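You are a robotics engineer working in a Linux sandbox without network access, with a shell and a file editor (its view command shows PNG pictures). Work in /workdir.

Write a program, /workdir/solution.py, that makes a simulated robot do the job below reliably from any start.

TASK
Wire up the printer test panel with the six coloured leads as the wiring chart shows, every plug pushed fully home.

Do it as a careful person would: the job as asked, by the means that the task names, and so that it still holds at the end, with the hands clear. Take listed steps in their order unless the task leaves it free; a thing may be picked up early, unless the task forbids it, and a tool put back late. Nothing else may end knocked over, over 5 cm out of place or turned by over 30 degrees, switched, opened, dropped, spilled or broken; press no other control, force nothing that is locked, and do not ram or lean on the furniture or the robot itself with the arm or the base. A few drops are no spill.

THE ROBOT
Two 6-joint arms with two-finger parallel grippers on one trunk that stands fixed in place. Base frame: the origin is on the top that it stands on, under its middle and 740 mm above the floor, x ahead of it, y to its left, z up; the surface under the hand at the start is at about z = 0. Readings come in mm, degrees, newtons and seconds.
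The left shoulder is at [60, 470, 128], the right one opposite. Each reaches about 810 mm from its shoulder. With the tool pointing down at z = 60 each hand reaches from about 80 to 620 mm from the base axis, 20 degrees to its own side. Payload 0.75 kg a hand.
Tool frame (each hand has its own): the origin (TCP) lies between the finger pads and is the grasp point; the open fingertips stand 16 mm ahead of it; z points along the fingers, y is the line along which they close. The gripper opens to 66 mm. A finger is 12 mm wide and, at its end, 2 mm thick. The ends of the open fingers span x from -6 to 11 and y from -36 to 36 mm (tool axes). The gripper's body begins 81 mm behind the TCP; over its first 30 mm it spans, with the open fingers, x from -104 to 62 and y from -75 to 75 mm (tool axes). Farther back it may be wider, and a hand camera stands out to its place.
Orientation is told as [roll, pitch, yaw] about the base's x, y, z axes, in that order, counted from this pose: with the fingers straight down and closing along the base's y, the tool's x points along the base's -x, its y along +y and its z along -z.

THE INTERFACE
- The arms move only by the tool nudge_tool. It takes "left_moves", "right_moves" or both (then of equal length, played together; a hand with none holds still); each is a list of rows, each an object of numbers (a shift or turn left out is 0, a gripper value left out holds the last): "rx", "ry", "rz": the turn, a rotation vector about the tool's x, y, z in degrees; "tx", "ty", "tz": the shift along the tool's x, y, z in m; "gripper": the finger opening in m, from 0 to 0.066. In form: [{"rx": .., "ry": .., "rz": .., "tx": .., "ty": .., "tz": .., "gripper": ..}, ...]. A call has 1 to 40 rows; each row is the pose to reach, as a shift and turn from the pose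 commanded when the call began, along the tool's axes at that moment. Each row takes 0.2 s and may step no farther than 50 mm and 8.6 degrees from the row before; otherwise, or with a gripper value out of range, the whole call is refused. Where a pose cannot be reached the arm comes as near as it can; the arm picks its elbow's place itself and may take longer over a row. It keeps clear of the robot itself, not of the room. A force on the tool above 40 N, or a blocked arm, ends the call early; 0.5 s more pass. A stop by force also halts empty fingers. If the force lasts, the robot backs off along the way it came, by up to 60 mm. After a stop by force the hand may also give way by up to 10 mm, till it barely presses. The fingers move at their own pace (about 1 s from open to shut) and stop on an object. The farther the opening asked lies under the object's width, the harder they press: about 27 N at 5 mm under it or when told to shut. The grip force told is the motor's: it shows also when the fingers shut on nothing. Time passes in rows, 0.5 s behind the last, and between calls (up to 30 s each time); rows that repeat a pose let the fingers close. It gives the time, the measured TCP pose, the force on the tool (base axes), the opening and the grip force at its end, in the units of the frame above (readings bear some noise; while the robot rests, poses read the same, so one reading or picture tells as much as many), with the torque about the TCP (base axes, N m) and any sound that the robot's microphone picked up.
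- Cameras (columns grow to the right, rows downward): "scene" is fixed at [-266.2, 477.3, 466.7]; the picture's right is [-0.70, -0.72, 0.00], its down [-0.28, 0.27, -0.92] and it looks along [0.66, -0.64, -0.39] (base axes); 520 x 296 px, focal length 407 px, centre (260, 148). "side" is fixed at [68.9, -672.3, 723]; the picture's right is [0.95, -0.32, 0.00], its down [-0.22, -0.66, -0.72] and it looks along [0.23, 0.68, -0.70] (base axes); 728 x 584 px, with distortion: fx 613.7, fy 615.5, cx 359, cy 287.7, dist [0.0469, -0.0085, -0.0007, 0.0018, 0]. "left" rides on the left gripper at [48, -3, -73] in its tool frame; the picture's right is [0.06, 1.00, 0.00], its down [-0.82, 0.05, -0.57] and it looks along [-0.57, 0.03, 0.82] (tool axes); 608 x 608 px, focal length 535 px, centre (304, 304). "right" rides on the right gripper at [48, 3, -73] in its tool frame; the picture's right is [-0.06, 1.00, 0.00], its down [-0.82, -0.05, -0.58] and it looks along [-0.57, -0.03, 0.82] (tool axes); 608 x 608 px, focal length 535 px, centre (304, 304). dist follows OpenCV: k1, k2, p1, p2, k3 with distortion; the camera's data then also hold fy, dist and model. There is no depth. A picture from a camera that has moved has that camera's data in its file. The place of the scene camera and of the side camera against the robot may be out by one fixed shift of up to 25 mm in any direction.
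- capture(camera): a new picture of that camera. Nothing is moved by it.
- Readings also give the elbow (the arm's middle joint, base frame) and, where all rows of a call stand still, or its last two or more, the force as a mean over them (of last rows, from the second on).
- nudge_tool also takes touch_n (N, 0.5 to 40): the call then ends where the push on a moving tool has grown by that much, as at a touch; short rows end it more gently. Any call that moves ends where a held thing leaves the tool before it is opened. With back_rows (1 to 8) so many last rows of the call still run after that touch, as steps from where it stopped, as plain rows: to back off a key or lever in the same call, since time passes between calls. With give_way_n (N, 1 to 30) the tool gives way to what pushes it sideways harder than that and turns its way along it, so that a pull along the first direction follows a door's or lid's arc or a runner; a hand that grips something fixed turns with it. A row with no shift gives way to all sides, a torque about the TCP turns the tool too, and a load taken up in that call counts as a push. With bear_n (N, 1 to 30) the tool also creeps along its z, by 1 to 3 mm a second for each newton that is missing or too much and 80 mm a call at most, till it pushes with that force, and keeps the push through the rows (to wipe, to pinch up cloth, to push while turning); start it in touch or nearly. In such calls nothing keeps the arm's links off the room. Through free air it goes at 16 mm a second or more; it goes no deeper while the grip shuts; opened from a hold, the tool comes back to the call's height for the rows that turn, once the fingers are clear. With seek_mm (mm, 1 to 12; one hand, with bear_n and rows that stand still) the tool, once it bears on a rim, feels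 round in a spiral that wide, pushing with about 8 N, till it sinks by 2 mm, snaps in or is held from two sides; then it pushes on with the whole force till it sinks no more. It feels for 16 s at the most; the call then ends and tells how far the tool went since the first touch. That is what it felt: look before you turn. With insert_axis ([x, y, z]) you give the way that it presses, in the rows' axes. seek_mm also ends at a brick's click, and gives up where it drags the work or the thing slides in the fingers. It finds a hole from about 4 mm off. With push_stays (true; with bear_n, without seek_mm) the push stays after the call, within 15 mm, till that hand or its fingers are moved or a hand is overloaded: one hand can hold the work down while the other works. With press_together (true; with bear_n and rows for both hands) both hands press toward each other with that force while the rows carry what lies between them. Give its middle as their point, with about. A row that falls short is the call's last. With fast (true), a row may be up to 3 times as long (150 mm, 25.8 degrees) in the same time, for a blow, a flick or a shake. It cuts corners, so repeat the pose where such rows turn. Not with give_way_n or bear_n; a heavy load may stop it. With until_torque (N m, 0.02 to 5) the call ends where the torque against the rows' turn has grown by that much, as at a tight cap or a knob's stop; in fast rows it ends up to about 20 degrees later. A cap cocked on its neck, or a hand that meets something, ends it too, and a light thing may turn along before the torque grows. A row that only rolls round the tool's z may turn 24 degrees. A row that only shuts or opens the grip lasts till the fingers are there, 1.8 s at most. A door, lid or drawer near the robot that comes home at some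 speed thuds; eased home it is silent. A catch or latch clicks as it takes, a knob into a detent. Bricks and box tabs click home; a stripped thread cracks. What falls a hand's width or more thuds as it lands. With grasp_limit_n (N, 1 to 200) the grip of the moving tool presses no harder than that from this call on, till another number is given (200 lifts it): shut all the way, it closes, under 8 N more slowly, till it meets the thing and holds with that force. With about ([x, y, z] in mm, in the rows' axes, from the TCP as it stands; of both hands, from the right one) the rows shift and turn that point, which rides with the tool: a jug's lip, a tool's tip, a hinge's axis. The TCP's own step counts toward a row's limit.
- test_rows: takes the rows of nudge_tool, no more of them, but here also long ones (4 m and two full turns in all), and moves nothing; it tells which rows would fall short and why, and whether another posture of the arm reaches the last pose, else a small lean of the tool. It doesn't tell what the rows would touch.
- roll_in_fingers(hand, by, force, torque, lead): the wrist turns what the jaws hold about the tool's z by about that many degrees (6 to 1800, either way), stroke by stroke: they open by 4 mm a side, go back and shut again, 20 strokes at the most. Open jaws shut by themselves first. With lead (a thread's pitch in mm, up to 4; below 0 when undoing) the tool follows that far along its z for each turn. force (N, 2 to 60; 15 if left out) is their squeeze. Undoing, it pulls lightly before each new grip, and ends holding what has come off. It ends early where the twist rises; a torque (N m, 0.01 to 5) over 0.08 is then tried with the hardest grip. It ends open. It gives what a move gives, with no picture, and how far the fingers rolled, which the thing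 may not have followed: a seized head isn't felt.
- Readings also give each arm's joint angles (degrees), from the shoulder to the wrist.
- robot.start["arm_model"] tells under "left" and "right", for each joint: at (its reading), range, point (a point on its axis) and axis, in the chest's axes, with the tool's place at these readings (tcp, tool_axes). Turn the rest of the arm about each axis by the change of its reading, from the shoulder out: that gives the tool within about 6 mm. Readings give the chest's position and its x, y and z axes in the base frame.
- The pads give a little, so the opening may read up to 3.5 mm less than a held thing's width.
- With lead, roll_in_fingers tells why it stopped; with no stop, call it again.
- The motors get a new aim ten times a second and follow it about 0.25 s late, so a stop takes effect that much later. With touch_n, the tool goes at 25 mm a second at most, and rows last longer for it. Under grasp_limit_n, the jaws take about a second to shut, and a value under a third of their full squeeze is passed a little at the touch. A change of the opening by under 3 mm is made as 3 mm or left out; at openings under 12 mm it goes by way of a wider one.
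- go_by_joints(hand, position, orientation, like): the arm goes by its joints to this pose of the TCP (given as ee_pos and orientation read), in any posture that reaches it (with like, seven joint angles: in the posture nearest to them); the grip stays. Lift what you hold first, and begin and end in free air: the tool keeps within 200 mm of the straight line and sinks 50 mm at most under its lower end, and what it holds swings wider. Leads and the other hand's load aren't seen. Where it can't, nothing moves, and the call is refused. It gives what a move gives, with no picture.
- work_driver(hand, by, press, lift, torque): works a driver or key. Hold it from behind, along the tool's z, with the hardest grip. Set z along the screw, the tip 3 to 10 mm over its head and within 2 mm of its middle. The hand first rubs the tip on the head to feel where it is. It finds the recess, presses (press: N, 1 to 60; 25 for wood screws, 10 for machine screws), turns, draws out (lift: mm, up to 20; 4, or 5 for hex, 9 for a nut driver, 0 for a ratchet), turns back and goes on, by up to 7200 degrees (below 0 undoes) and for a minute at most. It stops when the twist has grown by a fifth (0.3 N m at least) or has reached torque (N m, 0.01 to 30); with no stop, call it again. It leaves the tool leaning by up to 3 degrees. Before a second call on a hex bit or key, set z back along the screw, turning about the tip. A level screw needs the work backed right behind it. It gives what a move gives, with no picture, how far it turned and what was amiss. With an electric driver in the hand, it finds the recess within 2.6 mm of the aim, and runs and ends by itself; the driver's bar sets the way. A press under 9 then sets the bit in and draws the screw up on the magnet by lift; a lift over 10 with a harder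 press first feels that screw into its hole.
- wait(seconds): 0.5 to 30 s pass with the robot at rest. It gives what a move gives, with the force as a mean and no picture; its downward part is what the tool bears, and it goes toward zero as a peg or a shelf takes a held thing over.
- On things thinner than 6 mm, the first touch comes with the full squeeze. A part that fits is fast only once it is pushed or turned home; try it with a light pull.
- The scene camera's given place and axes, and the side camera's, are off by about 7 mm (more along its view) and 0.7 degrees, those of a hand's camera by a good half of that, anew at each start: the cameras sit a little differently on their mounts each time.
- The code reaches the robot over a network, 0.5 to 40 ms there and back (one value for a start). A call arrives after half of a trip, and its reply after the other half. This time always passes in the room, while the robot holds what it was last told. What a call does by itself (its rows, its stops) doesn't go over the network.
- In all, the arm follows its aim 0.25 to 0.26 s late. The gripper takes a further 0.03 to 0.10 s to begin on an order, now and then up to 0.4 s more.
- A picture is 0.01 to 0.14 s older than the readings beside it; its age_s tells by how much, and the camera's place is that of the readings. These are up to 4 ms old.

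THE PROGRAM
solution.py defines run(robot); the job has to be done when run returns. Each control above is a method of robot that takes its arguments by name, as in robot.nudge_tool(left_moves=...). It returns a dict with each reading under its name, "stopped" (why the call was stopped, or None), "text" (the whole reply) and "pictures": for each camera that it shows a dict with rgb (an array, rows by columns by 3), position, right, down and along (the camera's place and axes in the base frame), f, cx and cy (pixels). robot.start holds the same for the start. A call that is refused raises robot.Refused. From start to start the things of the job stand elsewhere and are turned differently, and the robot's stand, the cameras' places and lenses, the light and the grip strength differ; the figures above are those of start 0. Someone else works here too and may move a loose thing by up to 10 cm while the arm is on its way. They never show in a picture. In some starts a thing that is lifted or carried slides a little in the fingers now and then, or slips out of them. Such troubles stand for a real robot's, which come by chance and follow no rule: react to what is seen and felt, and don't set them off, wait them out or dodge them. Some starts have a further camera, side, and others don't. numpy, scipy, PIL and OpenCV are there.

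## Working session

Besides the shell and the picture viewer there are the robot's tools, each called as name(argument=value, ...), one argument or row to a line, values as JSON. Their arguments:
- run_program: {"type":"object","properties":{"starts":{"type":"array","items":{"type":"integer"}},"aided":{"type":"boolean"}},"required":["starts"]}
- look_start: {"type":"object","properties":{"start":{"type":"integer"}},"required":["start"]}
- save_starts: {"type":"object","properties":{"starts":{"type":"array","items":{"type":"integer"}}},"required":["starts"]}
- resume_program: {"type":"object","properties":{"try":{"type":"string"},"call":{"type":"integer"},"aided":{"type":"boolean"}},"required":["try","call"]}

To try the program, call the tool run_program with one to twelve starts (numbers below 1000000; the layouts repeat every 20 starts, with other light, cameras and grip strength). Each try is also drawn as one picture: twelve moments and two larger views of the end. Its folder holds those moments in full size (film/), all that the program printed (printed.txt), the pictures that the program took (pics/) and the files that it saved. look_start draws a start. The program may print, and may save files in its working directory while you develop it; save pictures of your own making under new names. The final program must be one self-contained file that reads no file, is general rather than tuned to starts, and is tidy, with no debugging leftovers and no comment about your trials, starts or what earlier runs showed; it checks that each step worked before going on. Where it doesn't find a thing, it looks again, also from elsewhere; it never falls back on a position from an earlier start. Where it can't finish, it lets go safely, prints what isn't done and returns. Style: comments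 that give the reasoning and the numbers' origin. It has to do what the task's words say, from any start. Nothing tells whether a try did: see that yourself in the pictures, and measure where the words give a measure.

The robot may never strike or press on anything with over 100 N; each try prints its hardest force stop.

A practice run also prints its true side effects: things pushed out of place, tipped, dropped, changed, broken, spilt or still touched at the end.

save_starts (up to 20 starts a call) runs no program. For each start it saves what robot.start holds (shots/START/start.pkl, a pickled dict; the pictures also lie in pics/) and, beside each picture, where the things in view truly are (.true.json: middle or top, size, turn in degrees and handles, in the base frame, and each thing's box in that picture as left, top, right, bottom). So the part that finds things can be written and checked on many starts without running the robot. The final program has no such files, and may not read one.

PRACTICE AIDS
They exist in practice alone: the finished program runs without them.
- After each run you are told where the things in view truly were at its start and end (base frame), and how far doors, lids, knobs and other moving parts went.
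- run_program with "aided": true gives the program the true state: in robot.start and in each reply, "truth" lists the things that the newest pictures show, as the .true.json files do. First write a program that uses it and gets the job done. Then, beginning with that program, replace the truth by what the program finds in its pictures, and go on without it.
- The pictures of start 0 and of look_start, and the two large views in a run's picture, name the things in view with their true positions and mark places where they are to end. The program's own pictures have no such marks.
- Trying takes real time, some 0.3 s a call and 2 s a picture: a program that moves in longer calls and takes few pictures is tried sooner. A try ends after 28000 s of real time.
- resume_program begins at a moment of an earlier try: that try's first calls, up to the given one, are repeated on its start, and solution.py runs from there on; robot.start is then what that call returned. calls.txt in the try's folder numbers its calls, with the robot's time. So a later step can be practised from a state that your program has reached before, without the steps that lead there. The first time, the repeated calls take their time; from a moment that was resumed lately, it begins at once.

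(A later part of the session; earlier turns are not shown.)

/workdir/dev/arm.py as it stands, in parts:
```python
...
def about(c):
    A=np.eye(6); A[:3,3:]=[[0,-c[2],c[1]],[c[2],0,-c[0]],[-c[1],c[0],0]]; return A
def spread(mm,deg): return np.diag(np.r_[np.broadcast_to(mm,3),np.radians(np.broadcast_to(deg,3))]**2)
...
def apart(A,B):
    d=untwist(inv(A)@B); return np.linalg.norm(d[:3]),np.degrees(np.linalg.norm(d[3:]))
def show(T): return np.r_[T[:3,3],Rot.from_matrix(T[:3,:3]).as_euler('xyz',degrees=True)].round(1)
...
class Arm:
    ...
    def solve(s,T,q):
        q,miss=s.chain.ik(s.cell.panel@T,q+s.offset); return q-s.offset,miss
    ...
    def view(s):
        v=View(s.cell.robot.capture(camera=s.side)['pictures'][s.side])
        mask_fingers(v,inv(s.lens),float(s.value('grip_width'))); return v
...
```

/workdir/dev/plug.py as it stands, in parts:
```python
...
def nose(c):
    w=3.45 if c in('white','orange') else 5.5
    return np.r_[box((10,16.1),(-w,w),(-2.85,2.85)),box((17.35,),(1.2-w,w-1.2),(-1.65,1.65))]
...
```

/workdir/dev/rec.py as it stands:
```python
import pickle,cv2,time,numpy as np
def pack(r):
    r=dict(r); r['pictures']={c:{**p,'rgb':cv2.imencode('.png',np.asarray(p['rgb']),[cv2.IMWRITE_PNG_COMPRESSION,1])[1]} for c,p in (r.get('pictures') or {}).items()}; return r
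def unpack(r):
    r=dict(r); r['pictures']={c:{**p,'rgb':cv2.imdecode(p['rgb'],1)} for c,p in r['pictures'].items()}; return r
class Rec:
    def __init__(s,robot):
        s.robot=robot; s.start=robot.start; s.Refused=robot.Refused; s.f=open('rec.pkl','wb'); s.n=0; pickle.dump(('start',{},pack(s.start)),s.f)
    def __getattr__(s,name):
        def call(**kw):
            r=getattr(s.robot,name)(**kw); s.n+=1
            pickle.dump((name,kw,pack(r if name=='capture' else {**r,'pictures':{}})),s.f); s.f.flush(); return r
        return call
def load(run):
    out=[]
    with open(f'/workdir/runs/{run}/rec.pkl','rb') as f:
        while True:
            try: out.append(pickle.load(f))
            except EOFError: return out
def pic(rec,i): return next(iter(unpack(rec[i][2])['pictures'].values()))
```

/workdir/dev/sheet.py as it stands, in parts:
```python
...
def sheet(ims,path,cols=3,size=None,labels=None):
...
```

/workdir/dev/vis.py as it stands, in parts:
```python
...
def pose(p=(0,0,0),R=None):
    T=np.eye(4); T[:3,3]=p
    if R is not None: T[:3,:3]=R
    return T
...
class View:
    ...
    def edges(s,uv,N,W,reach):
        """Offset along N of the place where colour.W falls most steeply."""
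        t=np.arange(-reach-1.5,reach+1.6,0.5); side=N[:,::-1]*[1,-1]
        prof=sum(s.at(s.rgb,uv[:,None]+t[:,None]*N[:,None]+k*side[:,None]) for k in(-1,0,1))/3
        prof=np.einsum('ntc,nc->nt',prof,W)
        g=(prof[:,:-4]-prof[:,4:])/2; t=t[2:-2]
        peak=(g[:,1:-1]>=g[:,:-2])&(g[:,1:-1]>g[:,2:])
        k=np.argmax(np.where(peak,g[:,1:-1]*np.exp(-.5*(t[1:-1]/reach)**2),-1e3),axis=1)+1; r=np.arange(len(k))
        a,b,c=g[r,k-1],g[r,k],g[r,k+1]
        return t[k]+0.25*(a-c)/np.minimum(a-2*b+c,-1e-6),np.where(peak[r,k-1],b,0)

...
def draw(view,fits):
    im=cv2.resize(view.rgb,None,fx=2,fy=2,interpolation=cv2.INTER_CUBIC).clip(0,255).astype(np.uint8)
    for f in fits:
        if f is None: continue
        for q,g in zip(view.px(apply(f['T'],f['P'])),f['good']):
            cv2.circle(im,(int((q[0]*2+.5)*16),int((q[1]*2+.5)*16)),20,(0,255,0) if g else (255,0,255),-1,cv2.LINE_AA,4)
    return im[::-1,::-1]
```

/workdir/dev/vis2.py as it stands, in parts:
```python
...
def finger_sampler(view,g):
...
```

View /workdir/tmp/a.png

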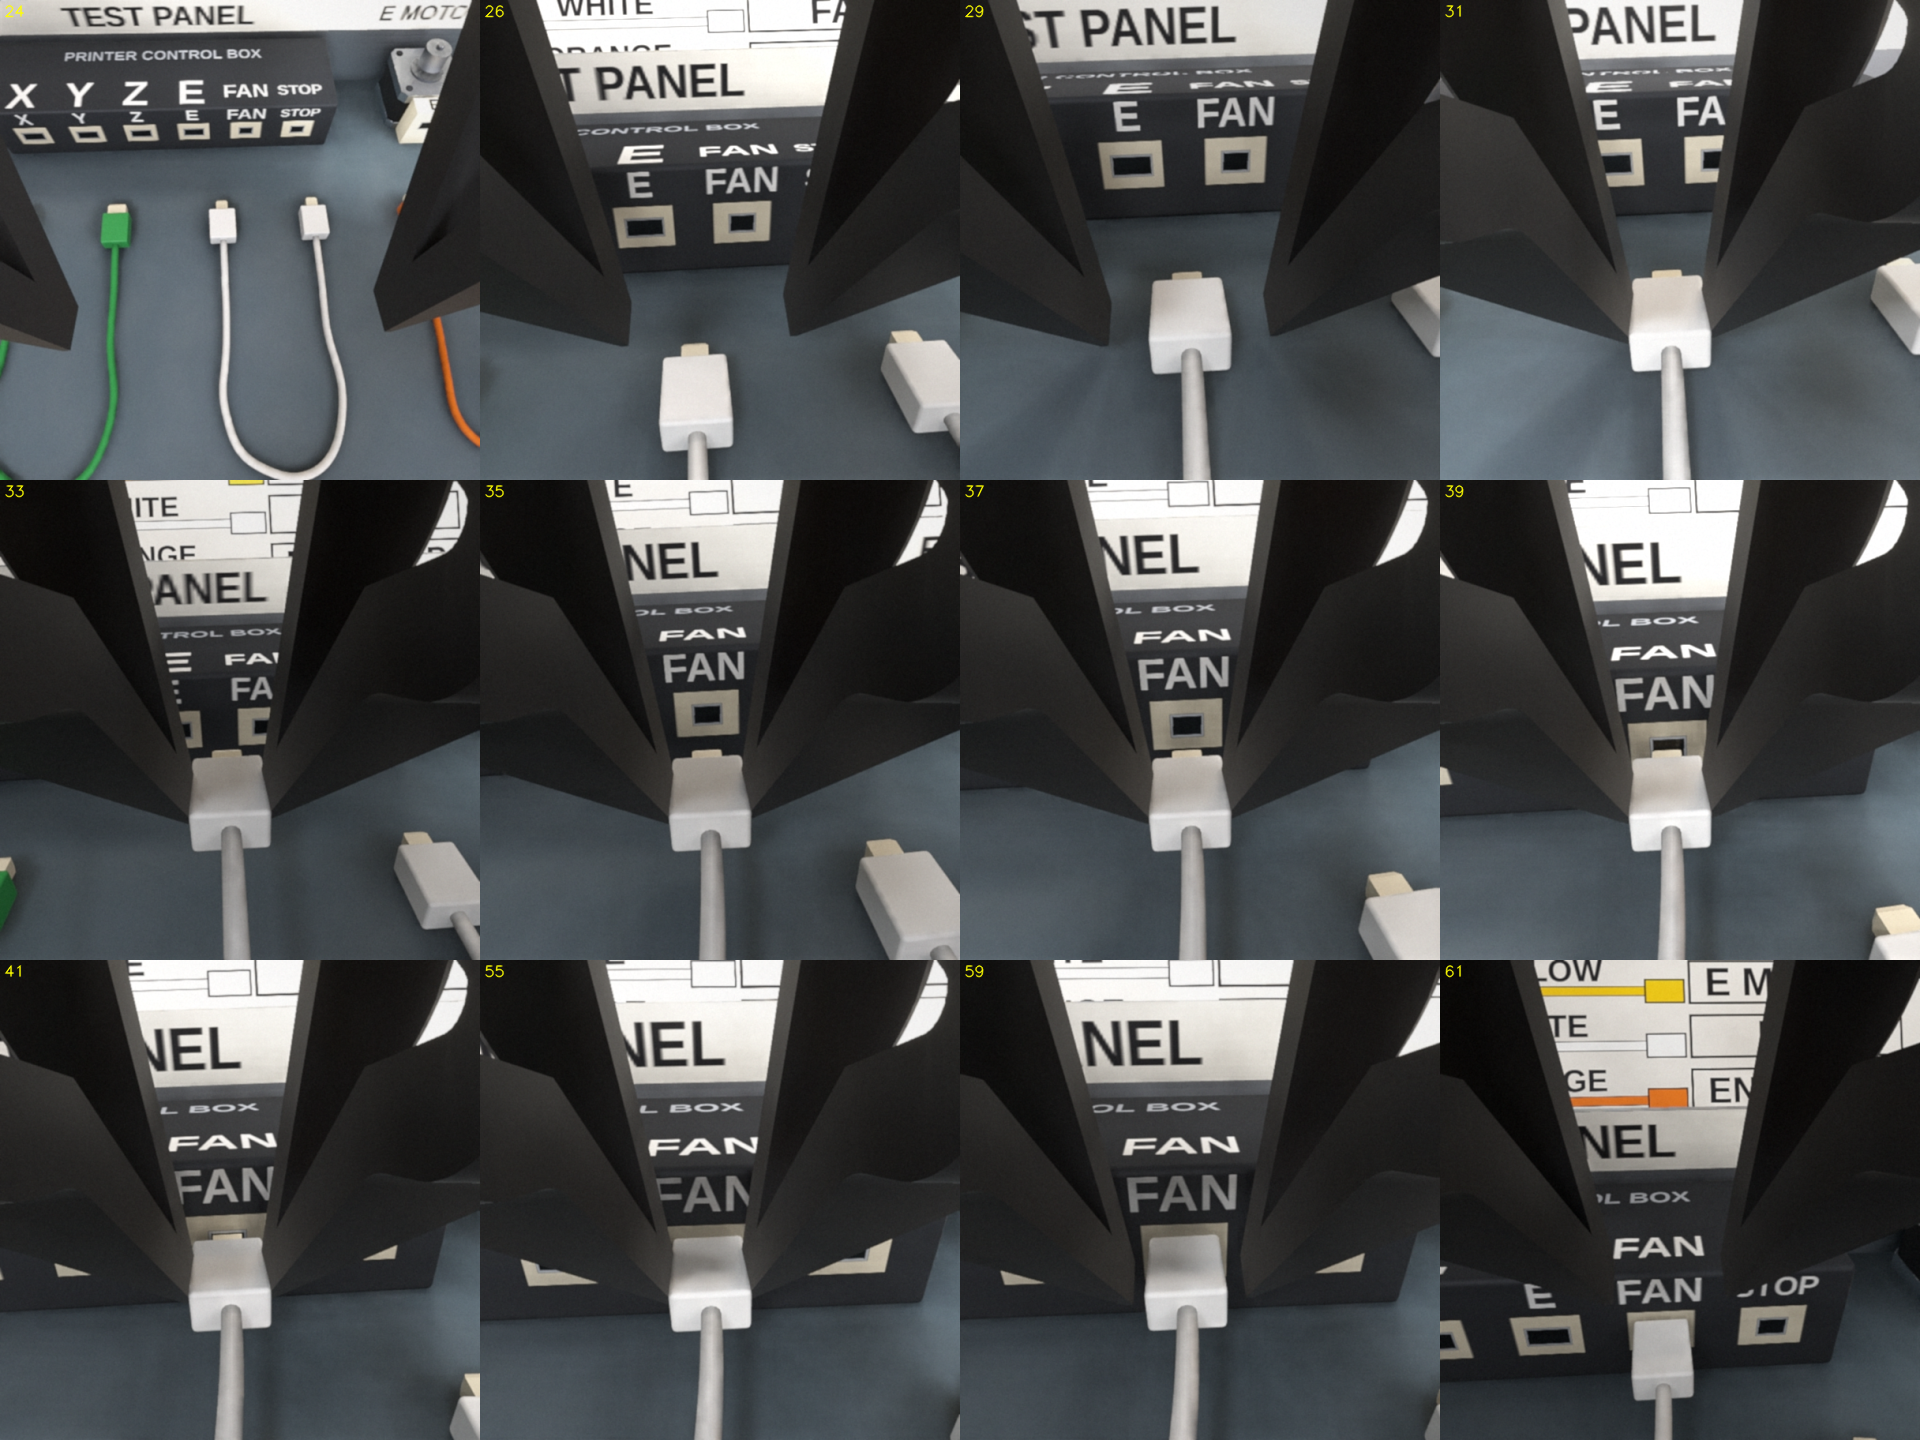

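View /workdir/runs/005_start4/film.png

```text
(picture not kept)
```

```bash
cd /workdir/dev; cat > /tmp/s1.py <<'E'
import sys; sys.path.insert(0,'/workdir/dev')
from rec import *; from sheet import *; from arm import *
r=load('005_start4'); ims=[]
for i,side in((5,'left'),(7,'left'),(15,'right'),(17,'right')):
    v=View(pic(r,i)); w=r[i-1][2][side+'_grip_width']; T=inv(MOUNT[side]); fs=[]
    for d in itertools.product((-4,0,4),(-5,0,5),(-4,4)):
        f=fit(v,T,finger_sampler(v,w),spread(3,.3),(16,8,4,2.5),T=pose(d)@T,floor=1.5)
        if f: fs.append(f)
    f=max(fs,key=lambda f:f['n']); print(w,f['share'],show(inv(f['T'])))
    ims.append(draw(v,[f]))
sheet(ims,'/workdir/tmp/a.png',2,800)
E
python3 /tmp/s1.py | cut -c1-600
```

```text
66.0 0.6444444444444445 [ 47.7  -8.7 -78.7 -34.8   0.3  87.1]
24.4 0.4305555555555556 [ 45.1  -8.6 -72.1 -34.9  -0.1  86.5]
66.0 0.9243697478991597 [ 41.9   0.7 -68.1 -35.4  -0.4  93.7]
23.6 0.9027777777777778 [ 41.7   0.9 -67.7 -35.3  -0.5  93.8]
```

View /workdir/tmp/a.png

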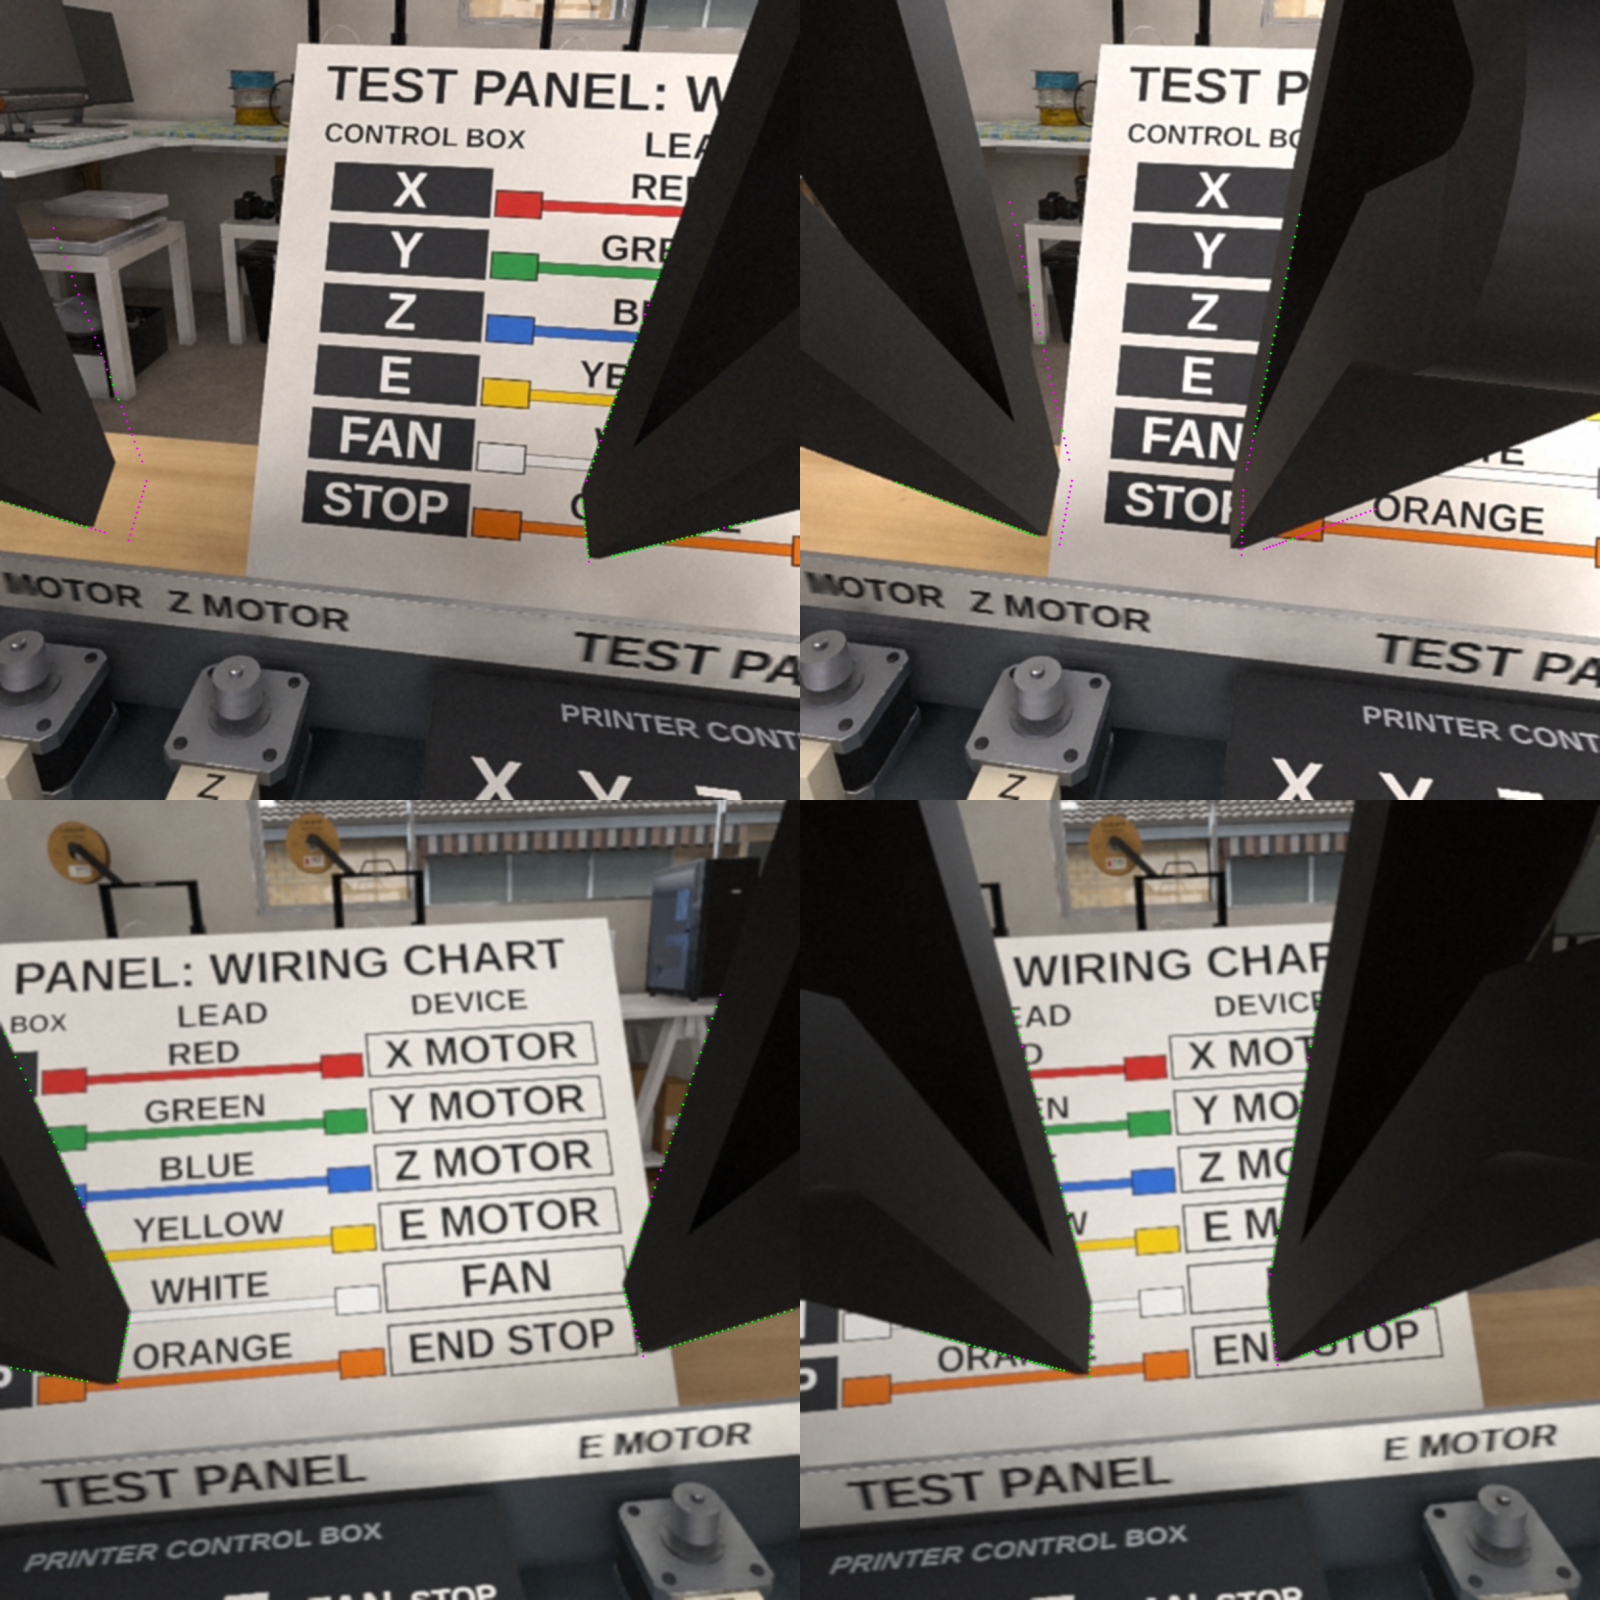

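```bash
cd /workdir; python3 - <<'E'
import json,glob
for s in (0,4,7):
    seen={}
    for f in glob.glob(f'shots/{s}/pics/*.true.json'):
        d=json.load(open(f))
        for t in (d if isinstance(d,list) else d.get('things',d)):
            seen[(t['name'],str(t.get('middle',t.get('top'))))]=t
    print(s,sorted(set(k[0] for k in seen)))
    print([t for k,t in seen.items() if 'lead' not in k[0]][:3]); print([t for k,t in seen.items() if 'plug' in k[0]][:1])
E
ls runs/003_start0 runs/004_start4; cat runs/005_start4/calls.txt | head -20
```

```text
0 ['blue lead', 'blue lead plug', 'green lead', 'green lead plug', 'orange lead', 'red lead', 'red lead plug', 'white lead', 'white lead plug', 'yellow lead', 'yellow lead plug']
[]
[{'name': 'red lead plug', 'centre': [351.0, 77.0, 17.0], 'size': [16.0, 10.0, 27.0], 'yaw': -90.0, 'tilt': 90, 'foot_top_z': [12.0, 22.0], 'box': [175, 42, 214, 103]}]
4 ['blue lead', 'blue lead plug', 'green lead', 'green lead plug', 'orange lead', 'red lead', 'red lead plug', 'white lead', 'white lead plug', 'yellow lead', 'yellow lead plug']
[]
[{'name': 'red lead plug', 'centre': [351.0, 77.0, 17.0], 'size': [16.0, 10.0, 27.0], 'yaw': -90.0, 'tilt': 90, 'foot_top_z': [12.0, 22.0], 'box': [182, 91, 216, 149]}]
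7 ['blue lead', 'blue lead plug', 'green lead', 'green lead plug', 'orange lead', 'red lead', 'red lead plug', 'white lead', 'white lead plug', 'yellow lead', 'yellow lead plug']
[]
[{'name': 'red lead plug', 'centre': [314.0, 171.0, 17.0], 'size': [16.0, 10.0, 27.0], 'yaw': -85.0, 'tilt': 90, 'foot_top_z': [12.0, 22.0]}]
runs/003_start0:
calls.txt
film
film.png
log.pkl
pics
printed.txt
solution.py

runs/004_start4:
calls.txt
film
film.png
log.pkl
pics
printed.txt
solution.py
1 1.5 s nudge_tool
2 2.8 s nudge_tool
3 5.5 s nudge_tool
4 6.7 s nudge_tool
5 6.7 s capture
6 8.4 s nudge_tool
7 8.4 s capture
8 10.9 s nudge_tool
9 10.9 s capture
10 13.0 s nudge_tool
11 13.0 s capture
12 14.9 s nudge_tool
13 17.2 s nudge_tool
14 18.3 s nudge_tool
15 18.3 s capture
16 20.0 s nudge_tool
17 20.0 s capture
18 22.5 s nudge_tool
19 22.5 s capture
20 24.8 s nudge_tool
```

View /workdir/runs/003_start0/film.png

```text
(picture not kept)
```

```bash
mkdir -p /workdir/src && cd /workdir/src && cat > a_shapes.py <<'E'
"""Wires the printer test panel as its chart shows, with two arms and their hand cameras.

The arms' readings are degrees off and a slot forgives only about 2 mm, so the work is steered by
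sight: the known outlines of fingers, sockets and plugs are fitted to the hand cameras' pictures.
Each view of the panel also refines a model of the arms' errors, which carries a hand from one
view to the next. Lengths are in mm, forces in N, and poses are 4 x 4 matrices.
"""
import itertools
from collections import namedtuple

import cv2
import numpy as np
from numpy.linalg import inv, norm
from scipy.spatial.transform import Rotation


class Setback(Exception):
    """A step did not work; the job recovers and tries again."""


# ---------------------------------------------------------------------------------- geometry

def pose(x=0.0, y=0.0, z=0.0, roll=0.0, pitch=0.0, yaw=0.0):
    matrix = np.eye(4)
    matrix[:3, :3] = Rotation.from_euler("xyz", [roll, pitch, yaw], degrees=True).as_matrix()
    matrix[:3, 3] = x, y, z
    return matrix


def angles(matrix):
    """Roll, pitch and yaw in degrees."""
    return Rotation.from_matrix(matrix[:3, :3]).as_euler("xyz", degrees=True)


def twist(vector):
    """The pose of a shift and a rotation vector."""
    matrix = np.eye(4)
    matrix[:3, :3] = Rotation.from_rotvec(vector[3:]).as_matrix()
    matrix[:3, 3] = vector[:3]
    return matrix


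def untwist(matrix):
    return np.r_[matrix[:3, 3], Rotation.from_matrix(matrix[:3, :3]).as_rotvec()]


def apply(matrix, points):
    return np.asarray(points, float) @ matrix[:3, :3].T + matrix[:3, 3]


def between(a, b, share):
    return a @ twist(share * untwist(inv(a) @ b))


def subdivide(start, stops, mm, degrees):
    """Poses along the straight lines through the stops, no farther apart than given."""
    poses = []
    for stop in stops:
        step = untwist(inv(start) @ stop)
        count = int(max(norm(step[:3]) / mm, np.degrees(norm(step[3:])) / degrees)) + 1
        poses += [between(start, stop, (k + 1) / count) for k in range(count)]
        start = stop
    return poses


def spread(mm, degrees, pivot=(0, 0, 0)):
    """Covariance of a pose that is this unsure in place and in turn about the pivot."""
    lever = np.eye(6)
    lever[:3, 3:] = np.cross(np.eye(3), pivot)
    sigma = np.r_[np.broadcast_to(mm, 3), np.radians(np.broadcast_to(degrees, 3))]
    return lever @ np.diag(sigma ** 2) @ lever.T


def grid(xs, ys, zs):
    return np.array(list(itertools.product(xs, ys, zs)), float)


def blocked(eye, points, low, high):
    """Which sight lines from the eye to the points pass through the box from low to high."""
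    rays = points - eye + 1e-9
    a, b = (np.array(low) - eye) / rays, (np.array(high) - eye) / rays
    enter, leave = np.minimum(a, b).max(1), np.maximum(a, b).min(1)
    return (enter < leave) & (enter < 1) & (leave > 0)


# ------------------------------------------------------------------------------------- shapes
# Sizes of the panel, plugs and fingers are measured in the hand cameras' pictures.
# Panel frame: origin on the mat under the middle of the control box's face, x into the sockets,
# y to the left. All twelve sockets lie in the plane x = 0, labelled in the order of the chart's
# rows: the box's at a pitch of 34, the devices' at a pitch of 80 on both sides of it.

Socket = namedtuple("Socket", "name row y on_device half_slot")
LABELS = ("X", "Y", "Z", "E", "FAN", "STOP")
HALF_SLOTS = (6.1, 6.1, 6.1, 6.1, 4.1, 4.1)
BOX = [Socket(f"control box {LABELS[row]}", row, (2.5 - row) * 34, False, HALF_SLOTS[row])
       for row in range(6)]
DEVICES = [Socket(f"device {LABELS[row]}", row, y, True, HALF_SLOTS[row])
           for row, y in enumerate((335, 255, 175, -175, -255, -335))]
SOCKETS = BOX + DEVICES
SLOT_Z = 19.5
MAT_THICKNESS = 12.0

# Plug frame: origin in the middle of the 20 x 16 x 10 body, x along the nose. The plug is home
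# when its body meets the socket's face, that is, with the whole nose inside.
NOSE = 7.3
TIP = 10 + NOSE
_ROUND = grid((0, 1), (0, 1), (0, 1))[1:]
BODY = np.concatenate([corner * ([9.2, 7.25, 4.25] + 0.75 * _ROUND / norm(_ROUND, axis=1)[:, None])
                       for corner in grid((-1, 1), (-1, 1), (-1, 1))])

# A lead's colour, the weights of red, green and blue that set it off from the mat, the fingers
# and the cream sockets, and the half width of its plugs' noses.
Lead = namedtuple("Lead", "colour channel half_nose")
CHANNELS = {"red": (1, -0.5, -0.5), "green": (-0.5, 1, -0.5), "blue": (-0.7, -0.1, 0.8),
            "yellow": (0.5, 0.5, -1), "orange": (0.9, 0, -0.9), "white": (0, 0.3, 0.7)}
HUES = {"red": (0, 13), "orange": (24, 12), "yellow": (48, 12), "green": (135, 35),
        "blue": (218, 22)}
CREAM = np.array([1, 0, -0.35])
MAT_RGB = np.array([80.0, 92.0, 102.0])

DOWN = pose(pitch=180)  # the tool with its fingers straight down, closing along y


def mouth(socket):
    return pose(0, socket.y, SLOT_Z)


def plugged(socket, depth=NOSE):
    """A plug in line with the socket, its tip this deep inside."""
    return mouth(socket) @ pose(depth - TIP)


def nose_corners(lead):
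    """The nose is 5.7 high and ends in a 1.2 chamfer."""
    half = lead.half_nose
    return np.r_[grid((10, TIP - 1.2), (-half, half), (-2.85, 2.85)),
                 grid((TIP,), (1.2 - half, half - 1.2), (-1.65, 1.65))]


def finger_corners(opening, side):
    """A finger's silhouette as its camera sees it, in the tool frame: far edge, tip, near edge."""
    return np.array([[-16.6, 4.0, -23.8], [-2.1, 0, 16.2], [9.2, 0, 16.0], [8.0, 2.0, 15.5],
                     [12.95, 13.15, -9.5]]) * [1, side, 1] + [0, side * (opening / 2 - 0.07), 0]


E
cat > b_vision.py <<'E'
# ------------------------------------------------------------------------------------- vision

Fit = namedtuple("Fit", "pose cov count share")


class Picture:
    """A hand camera's picture; free marks the pixels that no finger or held plug covers."""

    def __init__(self, data):
        self.rgb = cv2.GaussianBlur(np.asarray(data["rgb"], np.float32), (0, 0), 0.7)
        self.f = data["f"]
        self.centre = np.array([data["cx"], data["cy"]]) - 0.5
        self.free = np.ones(self.rgb.shape[:2], np.uint8)

    def project(self, frame, points):
        points = apply(frame, points)
        return self.centre + self.f * points[..., :2] / np.maximum(points[..., 2:], 1.0)

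    def inside(self, pixels, margin=3):
        return ((pixels > margin) & (pixels < np.array(self.free.shape[::-1]) - margin)).all(-1)

    def sample(self, image, pixels):
        if not pixels.size:
            return np.zeros(pixels.shape[:-1] + image.shape[2:], image.dtype)
        rows = pixels.reshape(-1, pixels.shape[-2], 2).astype(np.float32)
        values = cv2.remap(image, rows, None, cv2.INTER_LINEAR, borderMode=cv2.BORDER_REPLICATE)
        return values.reshape(pixels.shape[:-1] + image.shape[2:])

    def shows(self, frame, points):
        pixels = self.project(frame, points)
        return self.inside(pixels) & (self.sample(self.free, pixels) > 0)

    def hide(self, polygon):
        corners = [np.round(polygon).astype(np.int32)]
        cv2.fillPoly(self.free, corners, 0)
        cv2.polylines(self.free, corners, True, 0, 8)

    def from_above(self, image, frame, corner, size, step, **how):
        """The image on a level plane of the frame: rows along x, columns along y."""
        camera = np.array([[self.f, 0, self.centre[0]], [0, self.f, self.centre[1]], [0, 0, 1]])
        warp = camera @ np.c_[frame[:3, 1] * step, frame[:3, 0] * step, apply(frame, corner)]
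        return cv2.warpPerspective(image, warp, (int(size[1] / step), int(size[0] / step)),
                                   flags=cv2.INTER_NEAREST | cv2.WARP_INVERSE_MAP, **how)

    def silhouette(self, frame, corners, step=3.0):
        """Points every few pixels round a convex body, and their outward normals in the picture."""
        pixels, depth = self.project(frame, corners), np.maximum(apply(frame, corners)[:, 2], 1.0)
        first = cv2.convexHull(pixels.astype(np.float32), returnPoints=False)[:, 0]
        second = np.roll(first, -1)
        along = pixels[second] - pixels[first]
        length = norm(along, axis=1)
        counts = np.where(length > 5, np.minimum((length - 3) // step + 1, 120), 0).astype(int)
        edge = np.repeat(np.arange(len(first)), counts)
        index = np.arange(len(edge)) - np.repeat(np.cumsum(counts) - counts, counts)
        a, b, length = first[edge], second[edge], length[edge]
        share = (2 + (index + 0.5) / counts[edge] * (length - 4)) / length
        share = share * depth[a] / (share * depth[a] + (1 - share) * depth[b])  # perspective
        return (corners[a] + (corners[b] - corners[a]) * share[:, None],
                along[edge][:, ::-1] * [1, -1] / length[:, None])

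    def edges(self, pixels, normals, channels, reach):
        """How far along each normal its channel falls most steeply, and how steeply."""
        offsets = np.arange(-reach - 1.5, reach + 1.6, 0.5)
        lines = pixels[:, None] + offsets[:, None] * normals[:, None]
        across = (normals[:, ::-1] * [1, -1])[:, None]
        colours = sum(self.sample(self.rgb, lines + k * across) for k in (-1, 0, 1)) / 3
        profile = np.einsum("ntc,nc->nt", colours, channels)
        fall = (profile[:, :-4] - profile[:, 4:]) / 2
        before, fall, after, offsets = fall[:, :-2], fall[:, 1:-1], fall[:, 2:], offsets[3:-3]
        peak = (fall >= before) & (fall > after)
        best = np.where(peak, fall * np.exp(-0.5 * (offsets / reach) ** 2), -1e3).argmax(1)
        a, b, c, peak = (values[np.arange(len(best)), best] for values in (before, fall, after, peak))
        vertex = 0.25 * (a - c) / np.minimum(a - 2 * b + c, -1e-6)
        return offsets[best] + np.where(peak, vertex, 0), np.where(peak, b, 0)


def fit_outline(picture, outline, prior, cov, reach):
    """A thing's pose in the camera's frame, from its edges within reach pixels of the prior's.

    outline(pose) gives points, normals and channels. The search narrows pass by pass, and far or
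    faint edges lose their weight, so a cord across the thing does no harm. share is the part of
    the outline that ends within 1.2 pixels of a clear edge.
    """
    frame, information = prior, inv(cov)
    for reach in np.geomspace(max(reach, 3), 2.5, 4):
        points, normals, channels = outline(frame)
        keep = picture.inside(picture.project(frame, points))
        if keep.sum() < 10:
            return Fit(prior, cov, 0, 0.0)
        points, normals, channels = points[keep], normals[keep], channels[keep]
        pixels = picture.project(frame, points)
        offsets, steepness = picture.edges(pixels, normals, channels, reach)
        found = pixels + offsets[:, None] * normals
        clear = np.clip(steepness / 2 - 1, 0, 1)  # the grain makes slopes of up to 2 a pixel
        for narrowing in (1.2, 0.8, 0.5, 0.4):
            seen = apply(frame, points)
            miss = ((found - picture.project(frame, points)) * normals).sum(1)
            slope = np.c_[normals, -(normals * seen[:, :2]).sum(1) / seen[:, 2]]
            slope = picture.f / seen[:, 2:] * slope @ frame[:3, :3]
            slope = np.c_[slope, np.cross(points, slope)]
            weight = clear * np.clip(1 - (miss / max(1.2, reach * narrowing)) ** 2, 0, 1) ** 2
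            weight /= max(1, reach / 3) ** 2
            normal = slope.T @ (slope * weight[:, None]) + information
            pull = slope.T @ (weight * miss) - information @ untwist(inv(prior) @ frame)
            frame = frame @ twist(np.linalg.solve(normal, pull))
    good = (np.abs(miss) < 1.2) & (clear > 0.5)
    return Fit(frame, inv(normal), int(good.sum()), float(good.mean()))


def join(parts):
    """One outline out of (points, normals, channel, which to keep)."""
    parts = [(points[keep], normals[keep], np.tile(channel, (int(keep.sum()), 1)))
             for points, normals, channel, keep in parts]
    empty = np.zeros((0, 3)), np.zeros((0, 2)), np.zeros((0, 3))
    return [np.concatenate(column) for column in zip(empty, *parts)]


def fit_fingers(picture, tool, opening):
    """The tool's pose in the camera's frame. The camera may sit 7 mm off in any direction, which
    is 40 pixels, so all such shifts are scored first by how much darker the fingers' side is."""
    def outline(frame):
        parts = []
        for side in (1, -1):
            corners = finger_corners(opening, side)
            for i, count in ((0, 30), (1, 12), (3, 30)):
                along = np.diff(picture.project(frame, corners[i:i + 2]), axis=0)[0]
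                points = np.linspace(corners[i], corners[i + 1], count + 4)[2:-2]
                normals = np.tile(side * along[::-1] * [1, -1] / norm(along), (count, 1))
                parts.append((points, normals, -np.ones(3) / 3, np.ones(count, bool)))
        return join(parts)

    points, normals, _ = outline(tool)
    shifts = grid(*[np.arange(-10, 10.1, 0.8)] * 3)
    pixels = picture.project(tool, points + shifts[:, None])
    light = np.log(picture.rgb.mean(2) + 10)
    contrast = (picture.sample(light, pixels + 4 * normals)
                - picture.sample(light, pixels - 4 * normals))
    score = np.clip(contrast, -0.3, 0.3).mean(1)
    return fit_outline(picture, outline, tool @ pose(*shifts[score.argmax()]), spread(3, 0.3), 8)


def fit_panel(picture, prior, cov, filled, slack):
    """The panel's pose from the cream socket bodies and their dark slots, up to slack mm off."""
    def outline(frame):
        parts, eye = [], inv(frame)[:3, 3]
        for socket in SOCKETS:
            y, half, centre = socket.y, socket.half_slot, mouth(socket)[:3, 3]
            if apply(frame, centre)[2] < 40 or not picture.inside(picture.project(frame, centre), -40):
                continue
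            shapes = [(grid((0, 13), (y - 13, y + 13), (0, 31.7)) if socket.on_device else
                       grid((0,), (y - 10, y + 10), (SLOT_Z - 8, SLOT_Z + 8)), CREAM)]
            if socket not in filled:
                shapes.append((grid((0,), (y - half, y + half), (SLOT_Z - 3, SLOT_Z + 3)), -CREAM))
            for corners, channel in shapes:
                points, normals = picture.silhouette(frame, corners)
                keep = picture.shows(frame, points)
                for other in filled:
                    keep &= ~blocked(eye, points, (-21, other.y - 8.8, SLOT_Z - 5.8),
                                     (0, other.y + 8.8, SLOT_Z + 5.8))
                parts.append((points, normals, channel, keep))
        return join(parts)

    distance = norm(inv(prior)[[0, 2], 3] - [0, SLOT_Z])
    return fit_outline(picture, outline, prior, cov, np.clip(slack * picture.f / distance, 8, 24))


# Points of a socket that are cream, and points round it that are dark, keyed by on_device. None of
# the cream ones lies behind a plug that is in the socket.
TEMPLATES = {
    True: (np.r_[grid((0,), (-10, 0, 10), (28,)), grid((2, 10), (-11, 11), (31.7,))],
           np.r_[grid((-4,), (-18, 18), (0,)), grid((0,), (-26, 26), (12, 24))]),
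    False: (grid((0,), (-8, -4, 0, 4, 8), (26,)),
            np.r_[grid((0,), (-14, 14), (13, 20, 26)), grid((0,), (-5, 5), (30,))])}


def search_panel(picture, guess, filled):
    """Fits of the panel within 130 x 170 mm and 16 degrees of the guess, the best first."""
    corner, size = np.array([-190, -510, 0]), (380, 1020)
    light = np.log(np.maximum(picture.rgb @ CREAM, 0) + 12)
    light = np.where(picture.free > 0, light, np.nan).astype(np.float32)
    likeness = {}
    for on_device, template in TEMPLATES.items():
        cream, dark = (np.array([picture.from_above(light, guess, corner + point, size, 1.0,
                                                    borderValue=np.nan) for point in points])
                       for points in template)
        known = (np.isnan(cream).sum(0) <= 1) & (np.isnan(dark).sum(0) <= 3)
        cream, dark = np.sort(np.nan_to_num(cream), 0), np.sort(np.nan_to_num(dark), 0)
        contrast = known * np.clip(cream[1:3].mean(0) - dark[-3:-1].mean(0), 0, 1)
        widened = cv2.dilate(cv2.GaussianBlur(contrast, (0, 0), 1.2), np.ones((9, 9)))
        # A place in view that is no socket counts against a pose that puts one there.
        likeness[on_device] = (cv2.GaussianBlur(widened, (0, 0), 2)
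                               - 0.2 * cv2.erode(known.astype(np.float32), np.ones((9, 9))))
    x, y = np.mgrid[-130:131:2, -170:171:2]
    yaws = np.radians(np.arange(-16, 17))

    def votes(socket, yaw):
        rows = np.round(x - socket.y * np.sin(yaw) - corner[0]).astype(int)
        columns = np.round(y + socket.y * np.cos(yaw) - corner[1]).astype(int)
        return likeness[socket.on_device][np.clip(rows, 0, size[0] - 1), columns]

    score = np.array([sum(votes(socket, yaw) for socket in SOCKETS) for yaw in yaws])
    fits = []
    for _ in range(8):
        turn, i, j = np.unravel_index(score.argmax(), score.shape)
        start = guess @ pose(x[i, j], y[i, j], yaw=np.degrees(yaws[turn]))
        score[:, np.hypot((x - x[i, j]) / 3, y - y[i, j]) < 14] = -9
        cov = spread((15, 15, 8), (3.5, 3.5, 6), inv(start)[:3, 3])
        fits.append(fit_panel(picture, start, cov, filled, 6))
    return sorted(fits, key=merit, reverse=True)


def merit(fit):
    """Outline points that were found, less a fine for those that were not."""
    return fit.count - 0.7 * (fit.count / fit.share - fit.count) if fit.count else -np.inf


def fit_plug(picture, lead, prior, cov, slack, nose=True, held=False):
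    """A plug's pose from the outlines of its body and nose, but for where cord and nose join."""
    def outline(frame):
        eye = inv(frame)[:3, 3]
        points, normals = picture.silhouette(frame, BODY)
        keep = ~(blocked(eye, points, (-40, -2.8, -2.8), (-10, 2.8, 2.8))
                 | blocked(eye, points, (10, -6, -3.3), (18, 6, 3.3)))
        parts = [(points, normals, lead.channel, keep & (held | picture.shows(frame, points)))]
        if nose:
            points, normals = picture.silhouette(frame, nose_corners(lead))
            keep = ~blocked(eye, points, (-10.5, -8.5, -5.5), (10.5, 8.5, 5.5))
            parts.append((points, normals, CREAM, keep & (held | picture.shows(frame, points))))
        return join(parts)

    return fit_outline(picture, outline, prior, cov, slack * picture.f / max(prior[2, 3], 40))


def colour_masks(picture, white_balance):
    rgb = picture.rgb * np.float32(white_balance)
    hue, saturation, value = cv2.split(cv2.cvtColor(rgb / 255, cv2.COLOR_RGB2HSV))
    masks = {colour: (np.abs((hue - middle + 180) % 360 - 180) < width) & (value > 0.22)
             & (saturation > (0.38 if colour == "green" else 0.5))
             for colour, (middle, width) in HUES.items()}
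    masks["white"] = (saturation < 0.3) & (value > 0.56) & (rgb[..., 0] > 125)
    return {colour: np.float32(mask & (picture.free > 0)) for colour, mask in masks.items()}


class MatView:
    """A picture of the mat with the panel's pose in it, split into the leads' colours."""

    def __init__(self, picture, panel):
        self.picture, self.panel = picture, panel
        # Most of the mat is bare, so its median colour gives the light's strength and cast.
        points = grid(np.arange(-220, -10, 5), np.arange(-360, 360, 5), (0,))
        points = points[picture.shows(panel, points)]
        mat = picture.sample(picture.rgb, picture.project(panel, points))
        self.masks = colour_masks(picture, MAT_RGB / np.median(mat, 0) if len(mat) > 20 else 1)
        self.anything = np.maximum.reduce(list(self.masks.values()))

    def plugs(self, lead):
        """Poses of the lead's plugs that lie on the mat, in the panel's frame."""
        step, corner = 0.75, np.array([-330.0, -450.0, 6.0])
        top = self.picture.from_above(self.masks[lead.colour], self.panel, corner, (325, 900), step)
        thickness = cv2.distanceTransform(np.uint8(top), cv2.DIST_L2, 5) * step
        thickness = cv2.GaussianBlur(thickness, (0, 0), 2)
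        found = []
        for _ in range(6):
            i, j = np.unravel_index(thickness.argmax(), thickness.shape)
            if thickness[i, j] < 3.6:  # cords are 2 in radius, plugs 5 or more
                break
            cv2.circle(thickness, (int(j), int(i)), int(14 / step), 0, -1)
            fit = self.fit_at(lead, corner[0] + i * step, corner[1] + j * step)
            if fit.share > 0.55 and fit.count > 15:
                found.append(inv(self.panel) @ fit.pose)
        return found

    def fit_at(self, lead, x, y):
        """Tries all headings, flat and on edge: colour inside, nose ahead and cord behind."""
        picture, own, cream = self.picture, self.masks[lead.colour], self.masks["white"]
        shifts = grid(range(-4, 5, 2), range(-4, 5, 2), (0,))
        moved = (picture.project(self.panel, shifts + (x, y, 5))
                 - picture.project(self.panel, (x, y, 5)))[:, None]
        best = -np.inf, None, None

        def cover(mask, pixels):
            return picture.sample(mask, pixels + moved).mean(1)

        for on_edge, yaw in itertools.product((0, 1), range(0, 360, 10)):
            frame = self.panel @ pose(x, y, 5 + 3 * on_edge, roll=90 * on_edge, yaw=yaw)
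            points, normals = picture.silhouette(frame, grid((-10, 10), (-8, 8), (-5, 5)), 4)
            if len(points) < 8:
                continue
            rim, margin = picture.project(frame, points), 1.3 * picture.f / frame[2, 3] * normals
            score = cover(own, rim - margin) - cover(own, rim + margin) - 0.05 * on_edge
            score += 0.25 * cover(cream, picture.project(frame, grid((14.5, 16), (-2.5, 0, 2.5), (1,))))
            score += 0.2 * cover(own, picture.project(frame, grid((-16, -20, -24), (0,), (0,))))
            score -= 0.25 * cover(own, picture.project(frame, grid((22, 25), (0,), (0,))))
            if score.max() > best[0]:
                shift = self.panel[:3, :3] @ shifts[score.argmax()]
                best = score.max(), pose(*shift) @ frame, on_edge
        _, frame, on_edge = best
        if frame is None:
            return Fit(None, None, 0, 0.0)
        cov = spread((3, 1, 3), (6, 12, 6)) if on_edge else spread((3, 3, 1), (6, 6, 12))
        return fit_plug(picture, lead, frame, cov, 2.5)

    def clutter(self, points, plug=None):
        """The share of the points (panel frame) that show a lead, the plug itself apart."""
        if plug is not None:
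            eye = inv(self.panel @ plug)[:3, 3]
            points = points[~blocked(eye, apply(inv(plug), points), (-11.5, -9.5, -6), (19, 9.5, 6))]
        covered = self.picture.sample(self.anything, self.picture.project(self.panel, points))
        return float(np.mean(np.where(self.picture.shows(self.panel, points), covered, 0.5)))


def read_chart(picture):
    """The leads' colours in the order of the chart's rows, or None.

    Each row joins the box's socket and the device of one name by a bar in the lead's colour.
    Every column of pixels that crosses five coloured bars on paper casts a vote. The white bar
    does not stand out: it is the gap between the others, or else comes last.
    """
    bright = picture.rgb[picture.rgb.min(2) >= np.percentile(picture.rgb.min(2), 92)]
    balance = 225 / np.median(bright, 0)
    masks = colour_masks(picture, balance)
    paper = (picture.rgb * balance).min(2) > 130
    on_paper = np.roll(paper, 9, 0) & np.roll(paper, -9, 0)
    votes = []
    for column in range(0, paper.shape[1], 3):
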